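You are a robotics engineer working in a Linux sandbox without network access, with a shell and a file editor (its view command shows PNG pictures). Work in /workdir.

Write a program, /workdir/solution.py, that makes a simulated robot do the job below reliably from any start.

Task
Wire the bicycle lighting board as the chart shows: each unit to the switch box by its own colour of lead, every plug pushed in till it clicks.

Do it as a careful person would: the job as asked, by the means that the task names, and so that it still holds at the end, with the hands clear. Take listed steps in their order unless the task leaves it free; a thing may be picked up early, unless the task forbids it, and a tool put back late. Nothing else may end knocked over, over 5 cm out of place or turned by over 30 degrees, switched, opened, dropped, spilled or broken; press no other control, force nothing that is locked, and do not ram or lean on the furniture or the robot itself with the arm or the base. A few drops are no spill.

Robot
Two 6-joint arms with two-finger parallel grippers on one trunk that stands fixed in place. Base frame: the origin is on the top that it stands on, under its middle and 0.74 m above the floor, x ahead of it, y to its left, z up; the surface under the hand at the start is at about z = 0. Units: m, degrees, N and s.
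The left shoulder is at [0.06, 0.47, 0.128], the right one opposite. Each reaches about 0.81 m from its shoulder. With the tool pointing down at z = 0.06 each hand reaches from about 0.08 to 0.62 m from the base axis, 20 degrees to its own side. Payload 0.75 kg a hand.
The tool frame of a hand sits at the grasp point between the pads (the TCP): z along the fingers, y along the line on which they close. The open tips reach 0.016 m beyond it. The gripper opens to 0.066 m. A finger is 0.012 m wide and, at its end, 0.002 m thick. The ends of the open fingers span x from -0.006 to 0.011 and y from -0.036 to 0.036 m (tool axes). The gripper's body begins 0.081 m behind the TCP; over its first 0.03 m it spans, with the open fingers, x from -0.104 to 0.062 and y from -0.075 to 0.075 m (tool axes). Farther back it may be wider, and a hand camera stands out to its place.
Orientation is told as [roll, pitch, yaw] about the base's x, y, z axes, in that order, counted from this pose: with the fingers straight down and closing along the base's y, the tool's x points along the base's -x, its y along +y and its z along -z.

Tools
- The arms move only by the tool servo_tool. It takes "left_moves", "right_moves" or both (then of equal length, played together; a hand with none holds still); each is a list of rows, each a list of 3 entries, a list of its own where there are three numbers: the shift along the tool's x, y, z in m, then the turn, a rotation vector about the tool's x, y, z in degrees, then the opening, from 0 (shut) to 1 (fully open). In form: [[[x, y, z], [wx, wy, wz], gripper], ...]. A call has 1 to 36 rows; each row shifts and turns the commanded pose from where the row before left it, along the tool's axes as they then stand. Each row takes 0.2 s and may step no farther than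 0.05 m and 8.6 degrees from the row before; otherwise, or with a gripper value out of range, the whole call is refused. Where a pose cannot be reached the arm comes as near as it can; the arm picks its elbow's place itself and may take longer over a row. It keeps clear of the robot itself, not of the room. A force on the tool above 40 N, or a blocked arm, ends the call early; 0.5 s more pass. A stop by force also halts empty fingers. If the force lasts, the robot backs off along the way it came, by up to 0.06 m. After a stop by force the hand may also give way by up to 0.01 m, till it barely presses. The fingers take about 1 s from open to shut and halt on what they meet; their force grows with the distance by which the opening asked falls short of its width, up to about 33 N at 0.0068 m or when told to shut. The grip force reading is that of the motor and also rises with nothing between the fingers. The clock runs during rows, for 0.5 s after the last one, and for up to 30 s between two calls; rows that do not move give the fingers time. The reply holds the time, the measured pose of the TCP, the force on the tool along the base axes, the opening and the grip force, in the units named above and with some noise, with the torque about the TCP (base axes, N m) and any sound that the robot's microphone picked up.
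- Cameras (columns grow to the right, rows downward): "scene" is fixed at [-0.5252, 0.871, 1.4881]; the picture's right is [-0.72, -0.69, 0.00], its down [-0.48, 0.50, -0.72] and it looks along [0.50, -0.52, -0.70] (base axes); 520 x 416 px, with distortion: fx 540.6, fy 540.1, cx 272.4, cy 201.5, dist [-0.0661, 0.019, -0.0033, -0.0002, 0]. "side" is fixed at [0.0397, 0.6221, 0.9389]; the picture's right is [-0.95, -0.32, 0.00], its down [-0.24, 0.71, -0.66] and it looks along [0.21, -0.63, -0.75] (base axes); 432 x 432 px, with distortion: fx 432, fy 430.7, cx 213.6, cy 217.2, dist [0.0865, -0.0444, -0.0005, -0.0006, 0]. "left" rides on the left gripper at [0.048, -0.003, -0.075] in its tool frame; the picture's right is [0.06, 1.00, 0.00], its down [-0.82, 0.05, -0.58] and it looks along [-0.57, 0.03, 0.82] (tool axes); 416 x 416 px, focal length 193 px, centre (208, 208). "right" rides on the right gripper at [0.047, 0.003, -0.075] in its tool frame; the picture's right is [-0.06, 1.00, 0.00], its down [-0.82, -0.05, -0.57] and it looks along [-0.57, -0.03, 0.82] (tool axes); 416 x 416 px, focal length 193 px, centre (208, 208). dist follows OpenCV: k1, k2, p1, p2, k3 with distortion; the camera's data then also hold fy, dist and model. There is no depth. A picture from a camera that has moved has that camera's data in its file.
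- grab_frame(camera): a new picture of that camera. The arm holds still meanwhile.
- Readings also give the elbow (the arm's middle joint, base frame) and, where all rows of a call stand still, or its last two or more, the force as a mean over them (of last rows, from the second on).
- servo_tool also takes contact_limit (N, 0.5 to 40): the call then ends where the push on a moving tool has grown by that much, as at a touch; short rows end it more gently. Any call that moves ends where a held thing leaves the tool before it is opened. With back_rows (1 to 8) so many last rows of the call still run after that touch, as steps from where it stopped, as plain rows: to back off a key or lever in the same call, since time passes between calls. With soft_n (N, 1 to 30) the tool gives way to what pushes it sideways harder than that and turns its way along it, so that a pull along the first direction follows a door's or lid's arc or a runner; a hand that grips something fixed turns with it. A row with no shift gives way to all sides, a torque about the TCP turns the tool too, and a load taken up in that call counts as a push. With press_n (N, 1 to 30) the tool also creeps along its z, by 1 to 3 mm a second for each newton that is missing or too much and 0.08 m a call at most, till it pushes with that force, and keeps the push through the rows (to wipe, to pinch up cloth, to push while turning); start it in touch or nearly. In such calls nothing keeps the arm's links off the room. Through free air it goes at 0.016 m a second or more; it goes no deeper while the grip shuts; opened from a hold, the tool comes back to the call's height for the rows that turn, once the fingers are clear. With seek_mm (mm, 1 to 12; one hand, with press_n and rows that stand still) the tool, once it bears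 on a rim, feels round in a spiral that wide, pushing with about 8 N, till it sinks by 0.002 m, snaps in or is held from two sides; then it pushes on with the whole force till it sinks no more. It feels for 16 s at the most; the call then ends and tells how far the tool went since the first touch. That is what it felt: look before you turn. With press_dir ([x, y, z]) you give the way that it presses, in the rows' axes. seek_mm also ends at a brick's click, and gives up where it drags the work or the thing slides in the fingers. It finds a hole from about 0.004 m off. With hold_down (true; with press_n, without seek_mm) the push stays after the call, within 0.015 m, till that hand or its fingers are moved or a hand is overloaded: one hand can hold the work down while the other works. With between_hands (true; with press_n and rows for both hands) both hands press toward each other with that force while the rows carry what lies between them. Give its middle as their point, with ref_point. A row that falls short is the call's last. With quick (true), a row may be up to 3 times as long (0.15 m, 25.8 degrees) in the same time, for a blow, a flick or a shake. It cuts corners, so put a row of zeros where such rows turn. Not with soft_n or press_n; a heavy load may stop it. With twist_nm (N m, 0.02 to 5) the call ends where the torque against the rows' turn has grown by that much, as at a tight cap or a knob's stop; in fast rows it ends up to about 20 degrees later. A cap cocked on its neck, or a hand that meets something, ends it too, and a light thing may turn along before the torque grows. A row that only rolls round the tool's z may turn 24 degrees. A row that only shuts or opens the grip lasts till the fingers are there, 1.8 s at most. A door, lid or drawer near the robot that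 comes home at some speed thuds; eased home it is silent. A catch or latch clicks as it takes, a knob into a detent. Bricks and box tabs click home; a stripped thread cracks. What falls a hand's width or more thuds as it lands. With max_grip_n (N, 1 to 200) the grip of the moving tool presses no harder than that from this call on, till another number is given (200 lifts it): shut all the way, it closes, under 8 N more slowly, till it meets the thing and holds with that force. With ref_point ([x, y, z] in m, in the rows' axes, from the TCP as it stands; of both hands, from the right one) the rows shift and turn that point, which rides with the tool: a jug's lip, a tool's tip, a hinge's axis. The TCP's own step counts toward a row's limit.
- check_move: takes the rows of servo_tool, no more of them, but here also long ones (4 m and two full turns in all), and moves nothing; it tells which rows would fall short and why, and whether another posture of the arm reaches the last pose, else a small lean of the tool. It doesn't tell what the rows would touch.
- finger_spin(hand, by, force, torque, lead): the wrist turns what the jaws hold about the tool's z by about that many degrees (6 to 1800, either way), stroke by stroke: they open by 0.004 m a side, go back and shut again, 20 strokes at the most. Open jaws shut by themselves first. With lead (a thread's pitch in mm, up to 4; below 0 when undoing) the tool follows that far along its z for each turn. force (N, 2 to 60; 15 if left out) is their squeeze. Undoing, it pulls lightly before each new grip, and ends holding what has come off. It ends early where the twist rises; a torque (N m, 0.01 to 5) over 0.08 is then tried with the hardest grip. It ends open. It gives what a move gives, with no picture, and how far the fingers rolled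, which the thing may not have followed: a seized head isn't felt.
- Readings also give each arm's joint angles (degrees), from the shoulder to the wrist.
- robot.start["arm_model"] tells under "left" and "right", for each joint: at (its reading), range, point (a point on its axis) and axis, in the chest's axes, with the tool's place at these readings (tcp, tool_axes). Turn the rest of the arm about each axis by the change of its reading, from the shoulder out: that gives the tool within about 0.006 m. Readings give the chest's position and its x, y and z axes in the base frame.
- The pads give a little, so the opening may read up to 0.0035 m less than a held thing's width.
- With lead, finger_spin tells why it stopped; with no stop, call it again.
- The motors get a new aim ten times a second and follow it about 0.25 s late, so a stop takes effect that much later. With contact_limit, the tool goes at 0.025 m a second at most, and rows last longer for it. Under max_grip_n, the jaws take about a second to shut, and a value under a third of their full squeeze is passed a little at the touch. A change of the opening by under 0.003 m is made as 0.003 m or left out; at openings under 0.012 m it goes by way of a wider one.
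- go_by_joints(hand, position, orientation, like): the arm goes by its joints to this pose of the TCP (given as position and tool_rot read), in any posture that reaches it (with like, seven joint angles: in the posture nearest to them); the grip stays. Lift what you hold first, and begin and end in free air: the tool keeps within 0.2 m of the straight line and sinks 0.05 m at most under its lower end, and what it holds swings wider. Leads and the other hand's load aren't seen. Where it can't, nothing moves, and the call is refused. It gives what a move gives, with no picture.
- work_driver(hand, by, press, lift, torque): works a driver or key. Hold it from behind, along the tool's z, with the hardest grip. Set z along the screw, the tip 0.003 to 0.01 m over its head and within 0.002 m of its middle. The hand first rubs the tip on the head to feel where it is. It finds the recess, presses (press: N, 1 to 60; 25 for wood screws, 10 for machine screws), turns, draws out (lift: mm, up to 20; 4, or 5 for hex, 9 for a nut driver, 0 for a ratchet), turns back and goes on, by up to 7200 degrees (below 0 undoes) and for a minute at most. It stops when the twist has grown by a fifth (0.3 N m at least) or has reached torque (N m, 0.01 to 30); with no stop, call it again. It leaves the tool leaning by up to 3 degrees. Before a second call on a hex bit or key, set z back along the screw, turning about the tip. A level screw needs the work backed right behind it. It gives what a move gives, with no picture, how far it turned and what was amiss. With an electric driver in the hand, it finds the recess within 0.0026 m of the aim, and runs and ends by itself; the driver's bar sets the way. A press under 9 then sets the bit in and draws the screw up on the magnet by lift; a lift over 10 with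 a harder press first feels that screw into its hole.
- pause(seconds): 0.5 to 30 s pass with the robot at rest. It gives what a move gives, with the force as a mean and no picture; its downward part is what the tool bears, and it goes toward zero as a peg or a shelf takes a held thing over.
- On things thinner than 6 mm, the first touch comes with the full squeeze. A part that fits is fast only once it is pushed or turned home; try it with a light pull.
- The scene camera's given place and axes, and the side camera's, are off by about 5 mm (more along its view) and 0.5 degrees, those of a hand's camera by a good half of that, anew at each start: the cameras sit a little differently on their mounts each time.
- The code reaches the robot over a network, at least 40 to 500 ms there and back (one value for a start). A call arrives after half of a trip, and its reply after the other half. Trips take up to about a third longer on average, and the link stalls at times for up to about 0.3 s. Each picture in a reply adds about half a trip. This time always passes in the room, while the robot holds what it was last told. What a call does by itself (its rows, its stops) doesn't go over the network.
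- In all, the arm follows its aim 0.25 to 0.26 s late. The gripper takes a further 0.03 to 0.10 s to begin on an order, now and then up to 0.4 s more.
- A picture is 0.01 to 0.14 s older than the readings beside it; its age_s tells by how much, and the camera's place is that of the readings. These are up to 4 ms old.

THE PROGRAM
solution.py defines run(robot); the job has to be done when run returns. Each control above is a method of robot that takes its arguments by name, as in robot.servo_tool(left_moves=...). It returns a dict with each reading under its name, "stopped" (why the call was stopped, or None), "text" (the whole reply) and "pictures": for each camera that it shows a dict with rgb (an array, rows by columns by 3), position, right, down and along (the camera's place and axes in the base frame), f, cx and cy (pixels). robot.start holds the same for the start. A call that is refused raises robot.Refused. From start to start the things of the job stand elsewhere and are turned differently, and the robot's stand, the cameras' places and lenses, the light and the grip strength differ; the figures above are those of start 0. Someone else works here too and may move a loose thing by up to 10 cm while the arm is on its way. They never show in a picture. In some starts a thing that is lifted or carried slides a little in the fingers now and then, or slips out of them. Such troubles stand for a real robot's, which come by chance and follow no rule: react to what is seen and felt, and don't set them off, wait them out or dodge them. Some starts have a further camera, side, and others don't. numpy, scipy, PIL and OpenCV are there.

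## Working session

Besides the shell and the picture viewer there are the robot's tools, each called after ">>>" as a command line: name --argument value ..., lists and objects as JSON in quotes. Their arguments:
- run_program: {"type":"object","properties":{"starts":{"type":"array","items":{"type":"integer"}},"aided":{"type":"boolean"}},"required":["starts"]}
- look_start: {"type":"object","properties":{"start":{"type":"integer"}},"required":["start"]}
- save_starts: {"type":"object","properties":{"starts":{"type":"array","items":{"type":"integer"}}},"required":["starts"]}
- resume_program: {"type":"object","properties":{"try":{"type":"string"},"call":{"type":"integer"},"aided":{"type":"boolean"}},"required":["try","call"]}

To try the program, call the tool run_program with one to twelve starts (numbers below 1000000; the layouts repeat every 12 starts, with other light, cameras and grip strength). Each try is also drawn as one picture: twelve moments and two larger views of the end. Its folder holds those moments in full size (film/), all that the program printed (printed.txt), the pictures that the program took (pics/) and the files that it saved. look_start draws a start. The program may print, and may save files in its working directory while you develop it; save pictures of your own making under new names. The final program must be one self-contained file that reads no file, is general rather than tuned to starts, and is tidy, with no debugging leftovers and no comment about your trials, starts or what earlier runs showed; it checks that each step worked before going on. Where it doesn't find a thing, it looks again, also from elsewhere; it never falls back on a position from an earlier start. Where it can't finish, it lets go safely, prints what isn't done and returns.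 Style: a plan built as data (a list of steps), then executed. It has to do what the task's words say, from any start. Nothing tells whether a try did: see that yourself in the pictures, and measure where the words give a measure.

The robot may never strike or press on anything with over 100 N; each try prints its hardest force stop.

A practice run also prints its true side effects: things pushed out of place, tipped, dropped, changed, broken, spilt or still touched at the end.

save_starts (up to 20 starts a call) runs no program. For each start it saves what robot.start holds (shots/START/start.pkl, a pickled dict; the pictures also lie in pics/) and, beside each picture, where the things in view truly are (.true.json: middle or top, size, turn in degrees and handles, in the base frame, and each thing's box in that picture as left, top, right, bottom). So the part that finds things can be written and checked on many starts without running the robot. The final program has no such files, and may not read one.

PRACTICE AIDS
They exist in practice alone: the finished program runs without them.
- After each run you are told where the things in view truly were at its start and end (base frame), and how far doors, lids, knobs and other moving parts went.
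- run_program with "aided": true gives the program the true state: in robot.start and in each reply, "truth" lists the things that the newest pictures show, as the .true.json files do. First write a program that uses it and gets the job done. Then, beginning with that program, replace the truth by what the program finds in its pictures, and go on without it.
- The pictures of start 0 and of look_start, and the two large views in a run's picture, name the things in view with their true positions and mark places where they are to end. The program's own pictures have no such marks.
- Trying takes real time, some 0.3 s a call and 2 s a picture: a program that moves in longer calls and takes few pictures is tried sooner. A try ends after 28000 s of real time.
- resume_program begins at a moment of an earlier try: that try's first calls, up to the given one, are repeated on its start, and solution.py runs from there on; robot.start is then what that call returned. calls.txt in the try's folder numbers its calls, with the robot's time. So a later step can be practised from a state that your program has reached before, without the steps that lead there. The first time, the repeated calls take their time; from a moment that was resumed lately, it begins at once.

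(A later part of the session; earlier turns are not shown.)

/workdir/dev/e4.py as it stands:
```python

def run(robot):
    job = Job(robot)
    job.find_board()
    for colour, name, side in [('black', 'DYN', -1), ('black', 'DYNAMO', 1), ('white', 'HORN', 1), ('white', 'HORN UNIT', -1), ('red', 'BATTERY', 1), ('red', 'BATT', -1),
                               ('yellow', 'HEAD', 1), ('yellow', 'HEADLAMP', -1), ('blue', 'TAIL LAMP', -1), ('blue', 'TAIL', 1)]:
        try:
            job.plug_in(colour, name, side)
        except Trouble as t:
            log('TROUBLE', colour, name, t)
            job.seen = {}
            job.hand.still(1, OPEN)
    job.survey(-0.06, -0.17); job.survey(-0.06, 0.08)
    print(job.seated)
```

View /workdir/runs/011_start4/film.png

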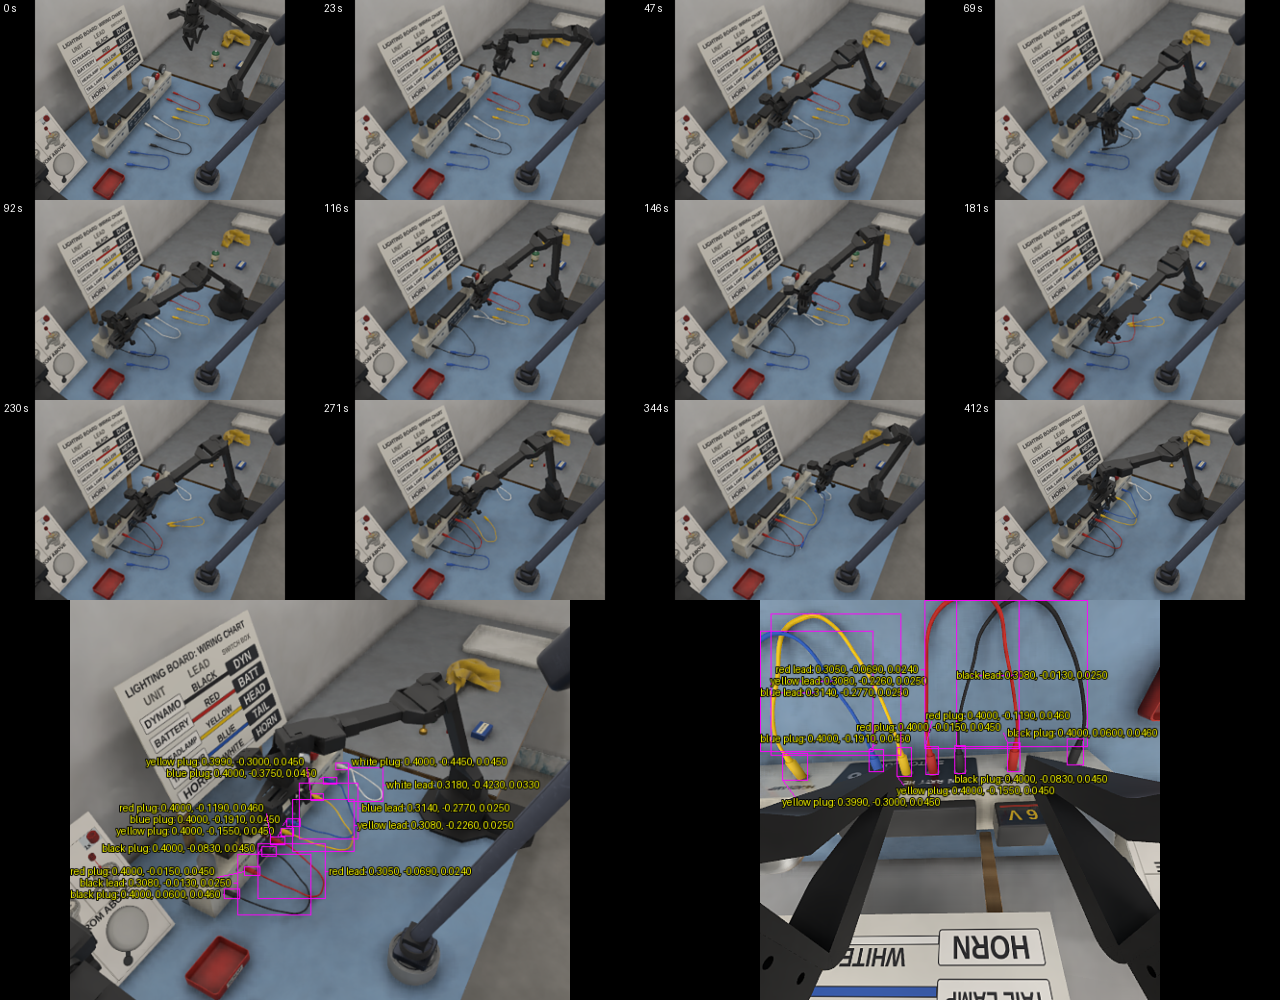

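```bash
cd /workdir; ls; ls dev runs; wc -l dev/p*.py dev/e4.py; cat dev/p1_geom.py dev/p2_board.py
```

```text
dev
pics
runs
shots
solution.py
start0
dev:
a.png
b.png
ba.py
ba_004_start1.pkl
ba_004_start2.pkl
ba_004_start7.pkl
base.py
build.sh
cal_004_start1.pkl
cal_004_start2.pkl
cal_004_start7.pkl
common.py
devlog.py
e1.py
e2.py
e3.py
e4.py
f1.py
f2.py
fit.py
fric.py
g_004_start1.pkl
g_004_start2.pkl
g_004_start7.pkl
kba.py
kba_004_start1.pkl
kba_004_start2.pkl
kba_004_start7.pkl
last.sh
lib.py
m_left.png
m_right.png
m_scene.png
mont.py
ortho_004_start1.png
ortho_004_start2.png
ortho_004_start7.png
p1_geom.py
p2_board.py
p3_plugs.py
p4_hand.py
p5_job.py
pics.py
sfm.py
t0.py
t1.py
t10.py
t11.py
t2.py
t3.py
t4.py
t5.py
t6.py
t7.py
t8.py
t9.py
tr_004_start1.pkl
tr_004_start2.pkl
tr_004_start7.pkl

runs:
002_start1
003_start7
004_start1
004_start2
004_start7
005_start1
007_start2
007_start7
008_start1
009_start1
010_start1
011_start1
011_start4
011_start6
  145 dev/p1_geom.py
  146 dev/p2_board.py
  114 dev/p3_plugs.py
  127 dev/p4_hand.py
  176 dev/p5_job.py
   15 dev/pics.py
   14 dev/e4.py
  737 total
import cv2
import numpy as np
from scipy.spatial.transform import Rotation

# Board frame: origin on the table under the middle socket, x into the face, y to the left, z up.
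SOCKETS = {"DYNAMO": 0.215, "BATTERY": 0.140, "DYN": 0.072, "BATT": 0.036, "HEAD": 0.0, "TAIL": -0.036,
           "HORN": -0.072, "HEADLAMP": -0.145, "TAIL LAMP": -0.220, "HORN UNIT": -0.290}
SOCKET_Z, RING_R, HOLE_R = 0.045, 0.0085, 0.0033
PANEL_Y, PANEL_Z = 0.095, (0.0082, 0.0842)
FACE_Y, FACE_TOP = (-0.329, 0.259), 0.089
# Boxes (low corner, high corner) round the board, its units and the chart behind it.
OBSTACLES = np.array([[[0, -0.329, 0], [0.08, 0.259, 0.089]], [[0, -0.32, 0], [0.06, -0.195, 0.15]],
                      [[0, -0.18, 0], [0.07, -0.11, 0.165]], [[0, -0.09, 0], [0.07, 0.09, 0.11]],
                      [[0, 0.11, 0], [0.07, 0.17, 0.13]], [[0.015, 0.195, 0], [0.05, 0.235, 0.175]],
                      [[0.13, -0.4, 0], [0.3, 0.4, 0.5]]])

DOWN = np.diag([-1.0, 1.0, -1.0])
JOINTS = [0, 1, 3, 4, 5, 6]
OPEN = 0.066
GAIN = 2
ELBOW = (42, 165)
GRIP = np.array([0, 0, 0.0125])
STIFFNESS = np.array([80, 300, 300, 75, 150, 25.0])


def turn(vector):
    return cv2.Rodrigues(np.asarray(vector, float))[0]


def turn_of(matrix):
    return Rotation.from_matrix(matrix).as_rotvec()


def orthonormal(matrix):
    u, _, v = np.linalg.svd(matrix)
    return u @ v


def heading(yaw):
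    return np.array([np.cos(yaw), np.sin(yaw), 0.0])


def wrap(angle):
    return (angle + np.pi) % (2 * np.pi) - np.pi


def attitude(yaw, tilt, roll=0.0):
    """Tool axes that face along yaw, the fingers tilted forward from straight down, rolled about the facing."""
    return turn([0, 0, yaw]) @ turn([roll, 0, 0]) @ turn([0, -tilt, 0]) @ DOWN


class Chain:
    """Kinematics of one arm in the base frame."""

    def __init__(self, start, hand):
        model, chest = start["arm_model"][hand], np.array(start["chest position"])
        self.zero = np.radians(model["at"])[JOINTS]
        self.limits = np.radians(model["range"])[JOINTS]
        self.points = np.array(model["point"])[JOINTS] + chest
        self.axes = np.array(model["axis"])[JOINTS]
        self.axes /= np.linalg.norm(self.axes, axis=1, keepdims=True)
        self.tcp = np.array(model["tcp"]) + chest
        self.tool = orthonormal(np.array(model["tool_axes"]).T)

    def links(self, q):
        rot, shift, axes, points = np.eye(3), np.zeros(3), [], []
        for axis, point, angle in zip(self.axes, self.points, q - self.zero):
            axes.append(rot @ axis)
            points.append(rot @ point + shift)
            step = turn(axis * angle)
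            shift = shift + rot @ (point - step @ point)
            rot = rot @ step
        return rot @ self.tcp + shift, rot @ self.tool, np.array(axes), np.array(points)

    def forward(self, q):
        return self.links(q)[:2]

    def inverse(self, position, rot, q):
        """Joint angles near q for this pose, or None."""
        for _ in range(40):
            p, r, axes, points = self.links(q)
            error = np.r_[position - p, 0.2 * turn_of(rot @ r.T)]
            if np.abs(error).max() < 1e-6:
                return q
            jac = np.r_[np.cross(axes, p - points).T, 0.2 * axes.T]
            step = np.linalg.solve(jac.T @ jac + 1e-6 * np.eye(6), jac.T @ error)
            q = q + step * min(1.0, 0.4 / np.abs(step).max())
        return None


class Camera:
    """A pinhole camera with its picture; rot holds its right, down and viewing axes as columns."""

    def __init__(self, rgb, position, rot, focal, centre):
        self.rgb, self.position, self.rot, self.focal, self.centre = rgb, position, rot, focal, centre

    @classmethod
    def of(cls, data):
        axes = orthonormal(np.stack([data["right"], data["down"], data["along"]], 1))
        return cls(data["rgb"], np.array(data["position"]), axes, data["f"], np.array([data["cx"], data["cy"]]) - 0.5)

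    def within(self, origin, axes):
        """The same camera told in another frame."""
        return Camera(self.rgb, axes.T @ (self.position - origin), axes.T @ self.rot, self.focal, self.centre)

    def project(self, points):
        local = (points - self.position) @ self.rot
        depth = local[..., 2:]
        return np.where(depth > 0.01, local[..., :2] / np.maximum(depth, 0.01) * self.focal + self.centre, -1e4)

    def ray(self, pixels):
        flat = (np.asarray(pixels, float) - self.centre) / self.focal
        return np.concatenate([flat, np.ones_like(flat[..., :1])], -1) @ self.rot.T

    def on_plane(self, pixels, axis, level):
        ray = self.ray(pixels)
        return self.position + ray * ((level - self.position[axis]) / ray[..., axis:axis + 1])

    def sees(self, points, margin=2):
        pixels = self.project(points)
        return ((pixels >= margin) & (pixels <= self.rgb.shape[0] - 1 - margin)).all(-1)

    def sample(self, image, points):
        return sample(image, self.project(points))

    def pixel_size(self, point):
        return ((point - self.position) @ self.rot[:, 2]) / self.focal


def sample(image, pixels):
    """Bilinear values of an image at an array of pixels."""
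    grid = pixels.reshape(-1, pixels.shape[-2], 2).astype(np.float32)
    values = cv2.remap(image, grid[..., 0], grid[..., 1], cv2.INTER_LINEAR, borderMode=cv2.BORDER_REPLICATE)
    return values.reshape(pixels.shape[:-1] + image.shape[2:])


def peak(scores):
    """Best value of a score map and its place (row, column) to a fraction of a cell."""
    at = np.array(np.unravel_index(scores.argmax(), scores.shape))
    place = at.astype(float)
    for axis, step in enumerate(np.eye(scores.ndim, dtype=int)):
        if 0 < at[axis] < scores.shape[axis] - 1:
            low, mid, high = (scores[tuple(at + k * step)] for k in (-1, 0, 1))
            place[axis] += 0.5 * (low - high) / min(low - 2 * mid + high, -1e-9)
    return float(scores.max()), place


def face_grid(ys, zs):
    y, z = np.meshgrid(ys, zs)
    return np.stack([np.zeros_like(y), y, z], -1)


def face_shade(points):
    """How bright the board's face is painted at these points."""
    y, z = points[..., 1], points[..., 2]
    shade = np.where((abs(y) < PANEL_Y) & (z > PANEL_Z[0]) & (z < PANEL_Z[1]), 0.28, 1.0)
    off = np.hypot(abs(y[..., None] - np.array(list(SOCKETS.values()))).min(-1), z - SOCKET_Z)
    return np.where(off < HOLE_R, 0.18, np.where(off < RING_R, 0.72, shade)).astype(np.float32)


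def grey_of(camera):
    return camera.rgb.astype(np.float32).mean(-1)


def search_face(camera):
    """Looks for the row of sockets in a picture: the match, and the face's origin and yaw in the camera's frame of reference."""
    cell, grey = 0.002, np.log(grey_of(camera) + 10)

    def detail(image):
        return cv2.GaussianBlur(image, (0, 0), 0.8) - cv2.GaussianBlur(image, (0, 0), 4.0)

    ys, zs = np.arange(-0.17, 0.1701, cell), np.arange(0.030, 0.0561, cell)
    model = detail(np.log(face_shade(face_grid(ys, np.arange(0.0, 0.087, cell)))))[15:15 + len(zs)]
    wide = face_grid(np.arange(-0.42, 0.42, cell), np.arange(-0.02, 0.106, cell))
    best = (-1.0, None, None)
    for yaw in np.radians(np.arange(-20, 21, 2)):
        rot = turn([0, 0, yaw])
        for ahead in np.arange(0.12, 0.42, 0.008):
            origin = np.r_[camera.position[:2], 0.0] + ahead * heading(yaw)
            score, at = peak(cv2.matchTemplate(detail(camera.sample(grey, wide @ rot.T + origin)), model, cv2.TM_CCOEFF_NORMED))
            if score > best[0]:
                shift = wide[0, 0] + [0, at[1] * cell - ys[0], at[0] * cell - zs[0]]
                best = (score, origin + rot @ shift, yaw)
    return best


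def find_ring(camera, grey, y, reach, least=0.8):
    """Pixel of the socket near y on the face, or None."""
    cell, half, centre = 0.0005, 24, np.array([0.0, y, SOCKET_Z])
    blur = camera.pixel_size(centre) / cell
    view = centre - camera.position
    slant = view[0] / np.linalg.norm(view)
    if not 0 < blur < 4.5 or slant < 0.4 or not camera.sees(centre, 8):
        return None
    span = int(reach / cell)
    steps = np.arange(-half - span, half + span + 1) * cell
    grid = face_grid(y + steps, SOCKET_Z + steps)
    model = cv2.GaussianBlur(face_shade(grid), (0, 0), 0.8 * blur, sigmaY=0.8 * blur / slant ** 0.5)
    scores = cv2.matchTemplate(camera.sample(grey, grid), model[span:-span, span:-span], cv2.TM_CCOEFF_NORMED)
    score, at = peak(scores)
    if score < least or min(at) < 1 or max(at) > 2 * span - 1:
        return None
    return camera.project(centre + [0, (at[1] - span) * cell, (at[0] - span) * cell])


def find_panel_edge(camera, grey, point, outward):
    """Pixel where the dark panel's edge crosses the line through point, or None."""
    size = camera.pixel_size(point)
    if not 0 < size < 0.0016 or not camera.sees(point, 8):
        return None
    across = np.arange(-0.0045, 0.00451, 0.00025)
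    along = np.cross([1.0, 0, 0], outward)
    grid = point + across[:, None] * outward + np.linspace(-0.003, 0.003, 5)[:, None, None] * along
    strips = camera.sample(grey, grid)
    profile = strips.mean(0)
    dark, light = profile[:5].mean(), profile[-8:].max()
    if not 2.2 * dark < light < 6 * dark or strips.std(0).max() > 0.1 * (light - dark):
        return None
    rise = np.flatnonzero(profile > (dark + light) / 2)[0]
    if not 6 < rise < len(across) - 6:
        return None
    at = np.interp((dark + light) / 2, profile[rise - 1:rise + 1], across[rise - 1:rise + 1])
    return camera.project(point + at * outward)


def board_marks(camera, reach, edges):
    """Marks of the face in a picture, as rows of: point on the face, pixel, weighted direction in which it counts."""
    grey, marks = grey_of(camera), []
    for y in SOCKETS.values():
        pixel = find_ring(camera, grey, y, reach)
        if pixel is not None:
            marks += [[0, y, SOCKET_Z, *pixel, 1, 0], [0, y, SOCKET_Z, *pixel, 0, 1]]
    spots = [([0, y, z], [0, 0, side]) for z, side in zip(PANEL_Z, (-1, 1)) for y in (-0.08, -0.055, 0.055, 0.08)]
    for point, outward in (np.array(spot, float) for spot in spots if edges):
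        pixel = find_panel_edge(camera, grey, point, outward)
        if pixel is not None:
            du, dv = camera.project(point + [0, 0.005, 0]) - camera.project(point)
            marks.append([*point, *pixel, *(0.6 * np.array([-dv, du]) / np.hypot(du, dv))])
    return np.array(marks).reshape(-1, 7)


class Calibration:
    """Joint offsets, camera mount and board pose that best explain all pictures of the board from one hand."""

    SPREAD = np.r_[np.radians([0.001, 0.7, 0.7, 3, 3, 2]), [0.003, 0.003, 0.004], np.radians([0.3] * 3),
                   0.1, 0.1, 0.004, np.radians([0.4, 0.4, 20])]

    def __init__(self, chain, mounted):
        self.chain, self.mounted, self.shots = chain, mounted, []
        self.values, self.prior = np.zeros(18), np.zeros(18)

    def place_board(self, origin, yaw):
        self.values[12:] = self.prior[12:] = origin[0], origin[1], 0, 0, 0, yaw

    def to_board(self, position, rot, values=None):
        values = self.values if values is None else values
        back = turn(values[15:]).T
        return back @ (position - values[12:15]), back @ rot

    def to_base(self, position, rot):
        forth = turn(self.values[15:])
        return forth @ position + self.values[12:15], forth @ rot

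    def tool(self, q):
        return self.to_board(*self.chain.forward(q + self.values[:6]))

    def joints(self, position, rot, near):
        q = self.chain.inverse(*self.to_base(position, rot), near + self.values[:6])
        return None if q is None else q - self.values[:6]

    def camera(self, q, rgb=None, values=None):
        """The true camera in the board frame at these joint readings."""
        values, mounted = self.values if values is None else values, self.mounted
        position, rot = self.chain.forward(q + values[:6])
        axes = rot @ mounted.rot
        position = position + rot @ mounted.position + axes @ values[6:9]
        return Camera(rgb, *self.to_board(position, axes @ turn(values[9:12]), values), mounted.focal, mounted.centre)

    def misses(self, values):
        return np.concatenate([((self.camera(q, None, values).project(marks[:, :3]) - marks[:, 3:5]) * marks[:, 5:]).sum(1)
                               for q, marks in self.shots])

    def fit(self, tolerances):
        """Robust least squares; returns the median miss in pixels."""
        for tolerance in tolerances:
            miss = self.misses(self.values)
            weight = 1 / (0.3 * np.sqrt(1 + (miss / tolerance) ** 2))
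            jac = np.stack([self.misses(self.values + 1e-6 * unit) - miss for unit in np.eye(18)], 1) * 1e6 * weight[:, None]
            self.normal = jac.T @ jac + np.diag(self.SPREAD ** -2)
            self.values -= np.linalg.solve(self.normal, jac.T @ (miss * weight) + (self.values - self.prior) / self.SPREAD ** 2)
        return np.median(abs(self.misses(self.values)))
```

```bash
cd /workdir; cat dev/p3_plugs.py dev/p4_hand.py
```

```text
# Colours relative to the table top beside them, with the range of shading in which each is met.
TINTS = {"black": ((0.37, 0.33, 0.31), 0.2, 1.25), "red": ((1.42, 0.45, 0.38), 0.55, 1.15),
         "yellow": ((1.84, 1.30, 0.37), 0.55, 1.15), "blue": ((0.39, 0.51, 0.79), 0.55, 1.25),
         "white": ((1.95, 1.60, 1.36), 0.72, 1.25), "table": ((1.0, 1.0, 1.0), 0.66, 1.12)}
BARREL_R, BARREL_HALF, PLUG_HALF = 0.006, 0.013, 0.023
TIP_ROW = 155


def table_colour(camera, rgb):
    """The colour that the bare table would have at each pixel."""
    rows, columns = np.mgrid[:rgb.shape[0], :rgb.shape[1]]
    pixels = np.stack([columns, rows], -1)[:TIP_ROW:3, ::3].reshape(-1, 2)
    points = camera.on_plane(pixels, 2, 0.0)
    bare = (camera.ray(pixels)[:, 2] < 0) & (abs(points[:, 0] + 0.185) < 0.175) & (abs(points[:, 1] + 0.03) < 0.33)
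    pixels = pixels[bare] if bare.sum() > 200 else pixels

    def terms(u, v):
        u, v = u / 208.0 - 1, v / 208.0 - 0.4
        return np.stack([np.ones_like(u), u, v, u * u, u * v, v * v], -1)

    values, basis = np.log(rgb[pixels[:, 1], pixels[:, 0]] + 1), terms(*pixels.T)
    fitted = np.median(values, 0)
    for tolerance in (0.2, 0.12, 0.08, 0.06):
        weight = 1 / (1 + (np.linalg.norm(values - fitted, axis=1, keepdims=True) / tolerance) ** 2) ** 2
        factors = np.linalg.solve(basis.T @ (basis * weight) + np.diag([0, 1, 1, 3, 3, 3]), basis.T @ (values * weight))
        fitted = basis @ factors
    return np.exp(np.clip(terms(columns, rows) @ factors, fitted.min(0), fitted.max(0))).astype(np.float32)


def colour_maps(camera):
    """For each lead colour and the table, how surely each pixel shows it (0.5 on its outline)."""
    rgb = cv2.GaussianBlur(camera.rgb.astype(np.float32), (0, 0), 0.6)
    ratio, gaps = rgb / table_colour(camera, rgb), []
    for tint, darkest, brightest in TINTS.values():
        tint = np.array(tint, np.float32)
        shade = np.clip(ratio @ tint / (tint @ tint), darkest, brightest)
        gaps.append(np.linalg.norm(ratio - shade[..., None] * tint, axis=-1) + 0.01)
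    rivals = [np.min(gaps[:k] + gaps[k + 1:], 0) for k in range(len(gaps))]
    return {name: rival / (rival + gap) for name, gap, rival in zip(TINTS, gaps, rivals)}


def axis_of(poses):
    """Unit vectors toward the pin; a plug's pose is the barrel's middle (x, y, z), its yaw and its rise."""
    yaw, rise = poses[..., 3], poses[..., 4]
    return np.stack([np.cos(yaw) * np.cos(rise), np.sin(yaw) * np.cos(rise), np.sin(rise)], -1)


def outline_samples():
    """Rows of: place along the plug, across it and up its rim, the outward way along and across, and weight."""
    rows = []
    for side in (-1, 1):
        rows += [(s, side * BARREL_R, 0, 0, side, 1.0) for s in np.linspace(-0.011, 0.011, 6)]
        rows += [(s, side * r, 0, 0, side, 0.7) for s, r in ((-0.0175, 0.0034), (-0.0205, 0.0029))]
        rows += [(BARREL_HALF, side * w, np.sqrt(BARREL_R ** 2 - w ** 2), 1, 0, 1.6) for w in (0.0012, 0.003, 0.0043)]
        rows.append((-BARREL_HALF, side * 0.005, -0.0033, -1, 0.5 * side, 1.0))
    return np.array(rows)


OUTLINE = outline_samples()


def plug_fit(camera, sure, poses, samples=OUTLINE):
    """How well plugs at these poses fill their outlines in a colour map and stay within them; 1 is perfect."""
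    centre, axis = poses[:, None, :3], axis_of(poses)[:, None]
    along, across, up, out_along, out_across, weight = samples.T[:, :, None]
    view = centre + along * axis - camera.position
    distance = np.linalg.norm(view, axis=-1, keepdims=True)
    side = np.cross(axis, view / distance)
    sine = np.maximum(np.linalg.norm(side, axis=-1, keepdims=True), 0.2)
    side /= sine
    rim = np.cross(axis, side) * np.sign((view * axis).sum(-1, keepdims=True))
    edge = centre + along * axis + across * side + up * rim
    outward = (out_along * axis / sine + out_across * side) * np.clip(distance / camera.focal, 0.0006, 0.0014)
    inside = np.mean([camera.sample(sure, edge - k * outward) for k in (0.5, 1.2, 2.0)], 0)
    outside = np.mean([camera.sample(sure, edge + k * outward) for k in (0.5, 1.2, 2.0)], 0)
    return (inside - outside) @ weight[:, 0] / weight.sum()


def climb(score, start, spread, rounds=7, count=150):
    """Maximises a batched score by sampling ever closer round the best guesses."""
    random, best, spread = np.random.default_rng(0), np.array(start, float), np.array(spread, float)
    for _ in range(rounds):
        tries = best + random.normal(size=(count, len(best))) * spread
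        tries[0] = best
        elite = tries[np.argsort(-score(tries))[:count // 10]]
        best, spread = elite.mean(0), 0.25 * spread + 0.9 * elite.std(0)
    return best, float(score(best[None])[0])


def lying_plugs(camera, sure, least=0.35):
    """Poses and scores of the plugs of one colour that lie on the table in front of the board."""
    cell = 0.002
    x, y = np.meshgrid(np.arange(-0.40, -0.004, cell), np.arange(-0.42, 0.40, cell), indexing="ij")
    points = np.stack([x, y, np.full_like(x, BARREL_R)], -1)
    shown = camera.sees(points, 4) & (camera.project(points)[..., 1] < TIP_ROW)
    blobs = cv2.GaussianBlur((camera.sample(sure, points) > 0.5) * shown.astype(np.float32), (0, 0), 0.004 / cell)
    found = []
    for _ in range(8):
        at = np.unravel_index(blobs.argmax(), blobs.shape)
        if blobs[at] < 0.55:
            break
        blobs[np.hypot(x - x[at], y - y[at]) < 0.018] = 0
        starts = np.array([[*(points[at] + s * heading(yaw)), yaw, 0] for yaw in np.radians(np.arange(0, 360, 10))
                           for s in (-0.006, -0.003, 0, 0.003, 0.006)])
        first = starts[plug_fit(camera, sure, starts).argmax()]
        pose, score = max((climb(lambda p: plug_fit(camera, sure, p), first + [0, 0, 0, flip, 0], [0.002, 0.002, 0, 0.1, 0])
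                           for flip in (0, np.pi)), key=lambda fit: fit[1])
        ends = pose[:3] + np.outer([-PLUG_HALF, PLUG_HALF - 0.005], axis_of(pose))
        if score > least and camera.sees(ends).all() and all(np.linalg.norm(pose[:2] - other[:2]) > 0.009 for other, _ in found):
            pose[3] = wrap(pose[3])
            found.append((pose, score))
    return found


class Trouble(Exception):
    """A step did not work out."""


def is_clear(position, rot, opening):
    """Whether the gripper keeps off the board and what stands on and behind it."""
    tips = [(x, side * (opening / 2 + 0.003), 0.016, 0.002) for x in (-0.006, 0.006) for side in (-1, 1)]
    body = [(x, y, z, 0.006) for x in (-0.035, 0.015, 0.062) for y in np.linspace(-0.075, 0.075, 5) for z in (-0.072, -0.11)]
    block = [(x, y, -0.103, 0.006) for x in (-0.104, -0.07) for y in np.linspace(-0.06, 0.06, 5)]
    hull = np.array(tips + body + block)
    points = (position + hull[:, :3] @ rot.T)[:, None]
    gaps = np.linalg.norm(np.maximum(np.maximum(OBSTACLES[:, 0] - points, points - OBSTACLES[:, 1]), 0), axis=-1)
    return (gaps > hull[:, 3:]).all()


class Hand:
    """One arm with its camera, moved in the board frame."""

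    def __init__(self, robot, name):
        self.robot, self.name = robot, name
        self.chain = Chain(robot.start, name)
        self.opening, self.lead, self.slack = OPEN, np.zeros(6), np.zeros(6)
        self.take(robot.start)
        self.calibration = Calibration(self.chain, Camera.of(robot.start["pictures"][name]).within(*self.chain.forward(self.q)))

    def take(self, reply):
        self.reply, self.width = reply, reply[self.name + "_grip_width"]
        rot = Rotation.from_euler("xyz", reply[self.name + "_tool_rot"], degrees=True).as_matrix() @ DOWN
        rough = np.radians(reply[self.name + "_joint angles"])[JOINTS]
        exact = self.chain.inverse(np.array(reply[self.name + "_position"]), rot, rough)
        self.q = rough if exact is None else exact

    def pose(self):
        return self.calibration.tool(self.q)

    def band(self, q):
        """How far the motors' aim may lead each joint before friction lets it follow."""
        reach = np.linalg.norm((self.chain.forward(q)[0] - self.chain.points[1])[:2])
        return np.radians([0.1, 1.4 * max(reach, 0.28), 0.24, 0.12, 0.2, 0.08])

    def joints_for(self, position, rot, near=None):
        q = self.calibration.joints(position, rot, self.q if near is None else near)
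        usable = q is not None and (q > self.chain.limits[:, 0]).all() and (q < self.chain.limits[:, 1]).all()
        return q if usable else None

    def reaches(self, position, rot):
        """Whether the arm takes this pose with ease."""
        near = np.radians([0, 15, 90, 0, 60, 0])
        ahead = self.calibration.to_base(position, rot)[0] - self.chain.points[0]
        near[0] = np.arctan2(ahead[1], ahead[0])
        near[5] = wrap(near[0] - np.arctan2(-rot[0, 1], rot[1, 1]))
        q = self.joints_for(position, rot, near)
        return q is not None and np.radians(ELBOW[0]) < q[2] < np.radians(ELBOW[1])

    def send(self, rows, **options):
        self.take(self.robot.servo_tool(**{self.name + "_moves": rows}, **options))
        return self.reply

    def still(self, count, opening=None, **options):
        self.opening = self.opening if opening is None else opening
        return self.send([[[0, 0, 0], [0, 0, 0], self.opening / OPEN]] * count, **options)

    def give(self, q, force):
        """How far the joints bend when the finger tips bear this force."""
        position, rot, axes, points = self.chain.links(q)
        return np.cross(axes, position + rot @ GRIP - points) @ force / STIFFNESS

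    def rows_through(self, aims):
        poses = [self.chain.forward(aims[0])]
        for start, end in zip(aims, aims[1:]):
            position, rot = self.chain.forward(end)
            count = 1 + int(max(np.linalg.norm(position - poses[-1][0]) / 0.042,
                                np.linalg.norm(turn_of(poses[-1][1].T @ rot)) / np.radians(7.5)))
            poses += [self.chain.forward(start + (end - start) * (k + 1) / count) for k in range(count)]
        return [[(r0.T @ (p1 - p0)).tolist(), np.degrees(turn_of(r0.T @ r1)).tolist(), self.opening / OPEN]
                for (p0, r0), (p1, r1) in zip(poses, poses[1:])]

    def move(self, *path, opening=None, pace=0.03, push=None, wait=0, **options):
        """Goes straight through the poses of path and there presses with the force push; returns why it stopped, if it did."""
        self.opening = self.opening if opening is None else opening
        (position, rot), q, slack = self.pose(), self.q, self.slack
        aims = [q + self.lead]
        for end, end_rot in path:
            spin = turn_of(rot.T @ end_rot)
            count = int(max(1, np.ceil(np.linalg.norm(end - position) / pace), np.ceil(np.linalg.norm(spin) / np.radians(5.5))))
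            for share in np.arange(1, count + 1) / count:
                goal = self.joints_for(position + share * (end - position), rot @ turn(share * spin), q)
                if goal is None:
                    raise Trouble(f"a pose is beyond the {self.name} arm's reach")
                q, slack = goal, np.clip(slack + GAIN * (goal - q), -self.band(goal), self.band(goal))
                aims.append(q + slack + (0 if push is None else self.give(q, push)))
            position, rot = end, end_rot
        rows = self.rows_through(aims + aims[-1:] * wait)
        for first in range(0, len(rows), 36):
            stopped = self.send(rows[first:first + 36], **options)["stopped"]
            if stopped:
                self.lead = self.slack = np.zeros(6)
                return stopped
        self.lead, self.slack = aims[-1] - self.q, slack
        if push is None:
            self.lead = self.slack = np.clip(self.lead, -self.band(self.q), self.band(self.q))
        return None

    def picture(self):
        """A new picture with its camera in the board frame; the camera's place is also the freshest reading of the arm."""
        camera, mounted = Camera.of(self.robot.grab_frame(camera=self.name)["pictures"][self.name]), self.calibration.mounted
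        rot = camera.rot @ mounted.rot.T
        q = self.chain.inverse(camera.position - rot @ mounted.position, rot, self.q)
        if q is not None:
            self.q, self.lead = q, self.lead + self.q - q
        return self.calibration.camera(self.q, camera.rgb)

    def learn(self, camera):
        """Refines the calibration by what a picture shows of the board; returns the picture with its camera refined."""
        calibration = self.calibration
        rough = len(calibration.shots) < 4
        marks = board_marks(camera, 0.014 if rough else 0.005, not rough)
        if len(marks) >= 4:
            calibration.shots.append((self.q, marks))
            miss = calibration.fit([8, 3, 1, 0.5] if len(calibration.shots) < 8 else [0.5])
            log('look', len(marks), round(miss, 2), np.degrees(calibration.values[1:6]).round(2), (calibration.values[6:9] * 1e3).round(1), calibration.values[12:15].round(4), np.degrees(calibration.values[15:]).round(2))
        return calibration.camera(self.q, camera.rgb)

    def look(self):
        return self.learn(self.picture())
```

```bash
cd /workdir; cat dev/p5_job.py dev/e4.py dev/devlog.py dev/build.sh dev/pics.py dev/lib.py
```

```text
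TILTS, ROLLS = np.radians([20, 27, 35, 42]), np.radians([0, 10, -10, 20, -20, 30, -30])
TRAVEL_Z, PICK_OPENING, PIN_LENGTH = 0.085, 0.021, 0.010
AHEAD, UP = np.array([1.0, 0, 0]), np.array([0, 0, 1.0])


def pose_of(x, y, z, yaw=0, tilt=0, roll=0):
    return np.array([x, y, z], float), attitude(*np.radians([yaw, tilt, roll]))


def socket_point(name):
    return np.array([0, SOCKETS[name], SOCKET_Z])


class Hold:
    """How a plug sits in the fingers: the barrel's middle in the tool frame, and the tool's tilt at which it is level."""

    def __init__(self, colour, centre, tilt):
        self.colour, self.centre, self.tilt = colour, centre, tilt
        self.level = attitude(0, tilt)
        self.tip = centre + PLUG_HALF * self.level[0]


class Job:
    def __init__(self, robot):
        self.hand, self.seated, self.seen = Hand(robot, "right"), {}, {}

    def find_board(self):
        hand = self.hand
        hand.move(pose_of(0.30, -0.18, 0.2, 0, 25), wait=2)
        score, origin, yaw = search_face(hand.picture())
        log('face', score, origin, yaw)
        hand.calibration.place_board(origin, yaw)
        hand.look()
        for view in [(-0.12, -0.03, 0.13, 0, 25), (-0.12, -0.2, 0.11, 20, 20, 10), (-0.12, -0.06, 0.06, 0, 35), (-0.12, 0.09, 0.09, -15, 15, 12),
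                     (-0.10, 0.02, 0.06, 20, 15, -10), (-0.07, -0.02, 0.045, 0, 15), (-0.11, -0.24, 0.06, -20, 12, -10)]:
            hand.move(pose_of(*view), wait=2)
            hand.look()

    def travel(self, position, rot, opening=None, pace=0.03):
        """Goes up, across and to the given pose."""
        here, now = self.hand.pose()
        path = [(np.r_[p[:2], max(p[2], TRAVEL_Z)], r) for p, r in ((here, now), (position, rot))]
        far = np.linalg.norm(position[:2] - here[:2]) > 0.02 or np.linalg.norm(turn_of(now.T @ rot)) > 0.3
        return self.hand.move(*(path if far else []), (position, rot), opening=opening, pace=pace, wait=2)

    def easy_roll(self, place):
        """The first roll at which the pose that place gives for it is within reach and clear of the board."""
        for roll in ROLLS:
            if self.hand.reaches(*place(roll)) and is_clear(*place(roll), PICK_OPENING):
                return roll
        return None

    def plugs_in(self, camera, colour, sure):
        fast = [camera.project(socket_point(name) - BARREL_HALF * AHEAD) for name, c in self.seated.items() if c == colour]
        return [plug for plug, score in lying_plugs(camera, sure, 0.42)
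                if -0.39 < plug[1] < 0.29 and all(np.linalg.norm(camera.project(plug[:3]) - pixel) > 12 for pixel in fast)]

    def survey(self, x, y):
        """Looks down on the table round x, y and notes the plugs there."""
        def place(roll):
            rot = attitude(0, np.radians(5), roll)
            return np.array([x, y, 0]) - 0.19 * (rot[:, 2] + 0.0 * UP), rot
        self.travel(*place(self.easy_roll(place)), opening=OPEN)
        camera = self.hand.look()
        maps = colour_maps(camera)
        for colour in list(TINTS)[:5]:
            found = self.plugs_in(camera, colour, maps[colour])
            old = [p for p in self.seen.get(colour, []) if not (camera.sees(p[:3], 20) and camera.project(p[:3])[1] < TIP_ROW - 20)
                   and all(np.linalg.norm(p[:2] - f[:2]) > 0.012 for f in found)]
            self.seen[colour] = old + found
        log('survey', x, y, {c: [(p[:2] * 1e3).round() for p in v] for c, v in self.seen.items()})

    def find(self, colour, count):
        views = [(-0.08, -0.24), (-0.08, -0.04), (-0.08, 0.16), (-0.2, 0.16), (-0.2, -0.04), (-0.2, -0.2)]
        for view in views:
            if len(self.seen.get(colour, [])) >= count:
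                return
            self.survey(*view)
        if not self.seen.get(colour):
            raise Trouble(f"no loose {colour} plug is in sight")

    def grasp_for(self, plug):
        """The tool's pose for gripping a lying plug."""
        for tilt in TILTS:
            def place(roll):
                rot = attitude(plug[3], tilt, roll)
                depth = 0.016 - (BARREL_R - 0.0008 - 0.006 * (np.sin(tilt) + abs(np.sin(roll)))) / np.cos(tilt) / np.cos(roll)
                return plug[:3] - 0.004 * axis_of(plug) - depth * rot[:, 2], rot
            roll = self.easy_roll(place)
            if roll is not None and abs(roll) < np.radians(25):
                return place(roll)
        raise Trouble("a plug lies where the fingers cannot get at it")

    def pick(self, colour, plug):
        hand = self.hand
        position, rot = self.grasp_for(plug)
        self.travel(position - 0.05 * rot[:, 2] + 0.025 * heading(plug[3]), rot, opening=0.04)
        camera = hand.look()
        found = self.plugs_in(camera, colour, colour_maps(camera)[colour])
        log('hover', colour, plug, found)
        if not found:
            raise Trouble("plug gone")
        plug = min(found, key=lambda p: np.linalg.norm(p[:2] - plug[:2]))
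        position, rot = self.grasp_for(plug)
        for height in (0.02, 0.008, 0.002, 0.0):
            hand.move((position + height * UP, rot), opening=PICK_OPENING, pace=0.012, wait=1)
        log('down', (hand.pose()[0] - position) * 1e3)
        camera = hand.picture(); note('around', cam=camera.__dict__, pose=hand.pose(), plug=plug, colour=colour)
        hand.still(1, 0.0)
        position, rot = hand.pose()
        centre, axis = rot.T @ (plug[:3] - position), rot.T @ axis_of(plug)
        hold = Hold(colour, centre * [1, 0, 1], np.arctan2(axis[2], -axis[0]))
        log('grip', hand.width, hand.reply['right_grasp_force'], centre * 1e3, np.degrees(hold.tilt))
        hand.move((position + 0.03 * UP, rot), pace=0.015, wait=2)
        return hold

    def measure(self, hold):
        camera = self.hand.picture()
        position, rot = self.hand.pose()
        sure, local = colour_maps(camera)[hold.colour], camera.within(position, rot @ hold.level.T)
        start = np.r_[hold.level @ hold.centre, 0, 0]
        fit, score = climb(lambda p: plug_fit(local, sure, p), start, [0.002, 0.0015, 0, 0, 0.05], rounds=9)
        note('held', cam=camera.__dict__, pose=(position, rot), hold=hold.__dict__)
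        log('in hand', ((fit - start)[:2] * 1e3).round(1), np.degrees(fit[4]).round(1), round(score, 2), self.hand.width)
        return fit

    def insert(self, hold, name):
        hand, socket = self.hand, socket_point(name)

        def place(roll, depth=PIN_LENGTH):
            rot = attitude(0, hold.tilt, roll)
            return socket + depth * AHEAD - rot @ hold.tip, rot

        def miss():
            position, rot = hand.pose()
            return position + rot @ hold.tip - socket

        roll = self.easy_roll(place)
        if roll is None:
            raise Trouble("the socket is out of reach")
        position, rot = place(roll, -0.07)
        self.travel(position + 0.025 * UP, rot, pace=0.025)
        fit = self.measure(hold)
        hold.tip[1] = np.clip(fit[1], -0.002, 0.002)
        hand.move(place(roll, -0.03), place(roll, -0.016), pace=0.012, wait=1)
        for depth in (-0.010, -0.006, -0.003):
            hand.move(place(roll, depth), pace=0.003, wait=1)
        log('approach', name, (miss() * 1e3).round(1), np.degrees(roll))
        lift, snapped, trace = 0.0, False, []
        for force in np.arange(1, 22, 2):
            lift = np.clip(lift - 800 * miss()[2], -5, 5)
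            hand.move(place(roll, miss()[0] + 0.001), push=np.array([force, 0, lift]), wait=2)
            trace.append(f"{force}:{(miss() * 1e3).round(1)}{np.round(hand.reply['right_mean force']).astype(int)}")
            snapped = 'snap' in hand.reply['text'] or 'click' in hand.reply['text']
            if snapped:
                break
        log('PUSH', name, snapped, ' '.join(trace))
        note('pushed', cam=hand.picture().__dict__)
        position, rot = hand.pose()
        hand.move((position - 0.001 * AHEAD, rot), push=np.zeros(3))
        hand.still(1, PICK_OPENING)
        position, rot = hand.pose()
        hand.move((position - 0.035 * rot[:, 2], rot), pace=0.012)
        return snapped

    def plug_in(self, colour, name, side):
        count = 2 - list(self.seated.values()).count(colour)
        self.find(colour, count)
        plug = max(self.seen[colour], key=lambda p: side * p[1])
        hold = self.pick(colour, plug)
        self.seen[colour] = []
        self.measure(hold)
        if self.insert(hold, name):
            self.seated[name] = colour

def run(robot):
    job = Job(robot)
    job.find_board()
    for colour, name, side in [('black', 'DYN', -1), ('black', 'DYNAMO', 1), ('white', 'HORN', 1), ('white', 'HORN UNIT', -1), ('red', 'BATTERY', 1), ('red', 'BATT', -1),
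                               ('yellow', 'HEAD', 1), ('yellow', 'HEADLAMP', -1), ('blue', 'TAIL LAMP', -1), ('blue', 'TAIL', 1)]:
        try:
            job.plug_in(colour, name, side)
        except Trouble as t:
            log('TROUBLE', colour, name, t)
            job.seen = {}
            job.hand.still(1, OPEN)
    job.survey(-0.06, -0.17); job.survey(-0.06, 0.08)
    print(job.seated)


import pickle, time
np.set_printoptions(precision=3, suppress=True, linewidth=200)
LOGF = []
CALLS = []
NOTES = []
def log(*a):
    LOGF.append(f"[{len(CALLS)}] " + ' '.join(str(x) for x in a))
def note(kind, **k):
    NOTES.append((len(CALLS), kind, k))
class Spy:
    def __init__(s, r): s.r = r; s.start = r.start; s.Refused = r.Refused
    def __getattr__(s, n):
        def f(**k):
            r = getattr(s.r, n)(**k); CALLS.append((n, k, r))
            t = r.get('text', '')
            extra = [l for l in t.split('\n') if l and not l.startswith(('time_s', 'left', 'right', 'chest', 'stops so far'))]
            if n != 'grab_frame' and extra: log('  TEXT', ' | '.join(extra)[:400])
            return r
        return f
def spied(body):
    def run(robot):
        try:
            body(Spy(robot))
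        finally:
            open('log.txt', 'w').write('\n'.join(LOGF) + '\n')
            pickle.dump((robot.start, CALLS, NOTES), open('log.pkl', 'wb'))
    return run
#!/bin/bash
# usage: build.sh experiment.py
cd /workdir
cat dev/p[0-9]*_*.py dev/devlog.py $1 > solution.py
echo "run = spied(run)" >> solution.py
python3 -c "import ast;ast.parse(open('solution.py').read())"
# usage: pics.py run cols scale crop(x0,y0,x1,y1 or -) call numbers...
import sys,pickle,cv2,numpy as np
st,C,N=pickle.load(open(f'/workdir/runs/{sys.argv[1]}/log.pkl','rb'))
cols=int(sys.argv[2]); sc=float(sys.argv[3]); ims=[]
for a in sys.argv[5:]:
    if '-' in a: lo,hi=map(int,a.split('-')); ks=[k for k in range(lo,min(hi,len(C))+1) if C[k-1][0]=='grab_frame']
    else: ks=[int(a)]
    for k in ks:
        im=list(C[k-1][2]['pictures'].values())[0]['rgb'][...,::-1]
        if sys.argv[4]!='-':
            x0,y0,x1,y1=map(int,sys.argv[4].split(',')); im=im[y0:y1,x0:x1]
        im=cv2.resize(np.ascontiguousarray(im),None,fx=sc,fy=sc,interpolation=cv2.INTER_CUBIC); cv2.putText(im,str(k),(3,14),0,0.5,(0,255,255),1); ims.append(im)
h,w=ims[0].shape[:2]; ims=[cv2.resize(i,(w,h)) for i in ims]
while len(ims)%cols: ims.append(np.zeros_like(ims[0]))
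cv2.imwrite('/workdir/dev/a.png',np.vstack([np.hstack(ims[i:i+cols]) for i in range(0,len(ims),cols)]))
import glob,pickle,sys,time,os
_d=os.path.dirname(os.path.abspath(__file__))
for _f in sorted(glob.glob(_d+'/p[0-9]*_*.py')): exec(compile(open(_f).read(),_f,'exec'))
np.set_printoptions(precision=4,suppress=True,linewidth=170)
def rpy(r): return Rotation.from_euler('xyz',r,degrees=True).as_matrix()@DOWN
def load_old(run,hand='right'):
    L=pickle.load(open(f'runs/{run}/log.pkl','rb')); st=L[0][1]; last=st; out=[]; ch=Chain(st,hand)
    for e in L[1:]:
        if 'right_position' in e[2]: last=e[2]
        if e[0]=='grab_frame' and e[1]['camera']==hand:
            p=e[2]['pictures'][hand]; q=ch.inverse(np.array(last[hand+'_position']),rpy(last[hand+'_tool_rot']),np.radians(last[hand+'_joint angles'])[JOINTS])
            t,R=ch.forward(q); Rc=orthonormal(np.stack([p['right'],p['down'],p['along']],1))
            out.append((q,Camera(p['rgb'],R.T@(p['position']-t),R.T@Rc,p['f'],np.array([p['cx'],p['cy']])-0.5)))
    return st,ch,out
def log(*a): print(*a)
def note(*a,**k): pass
```

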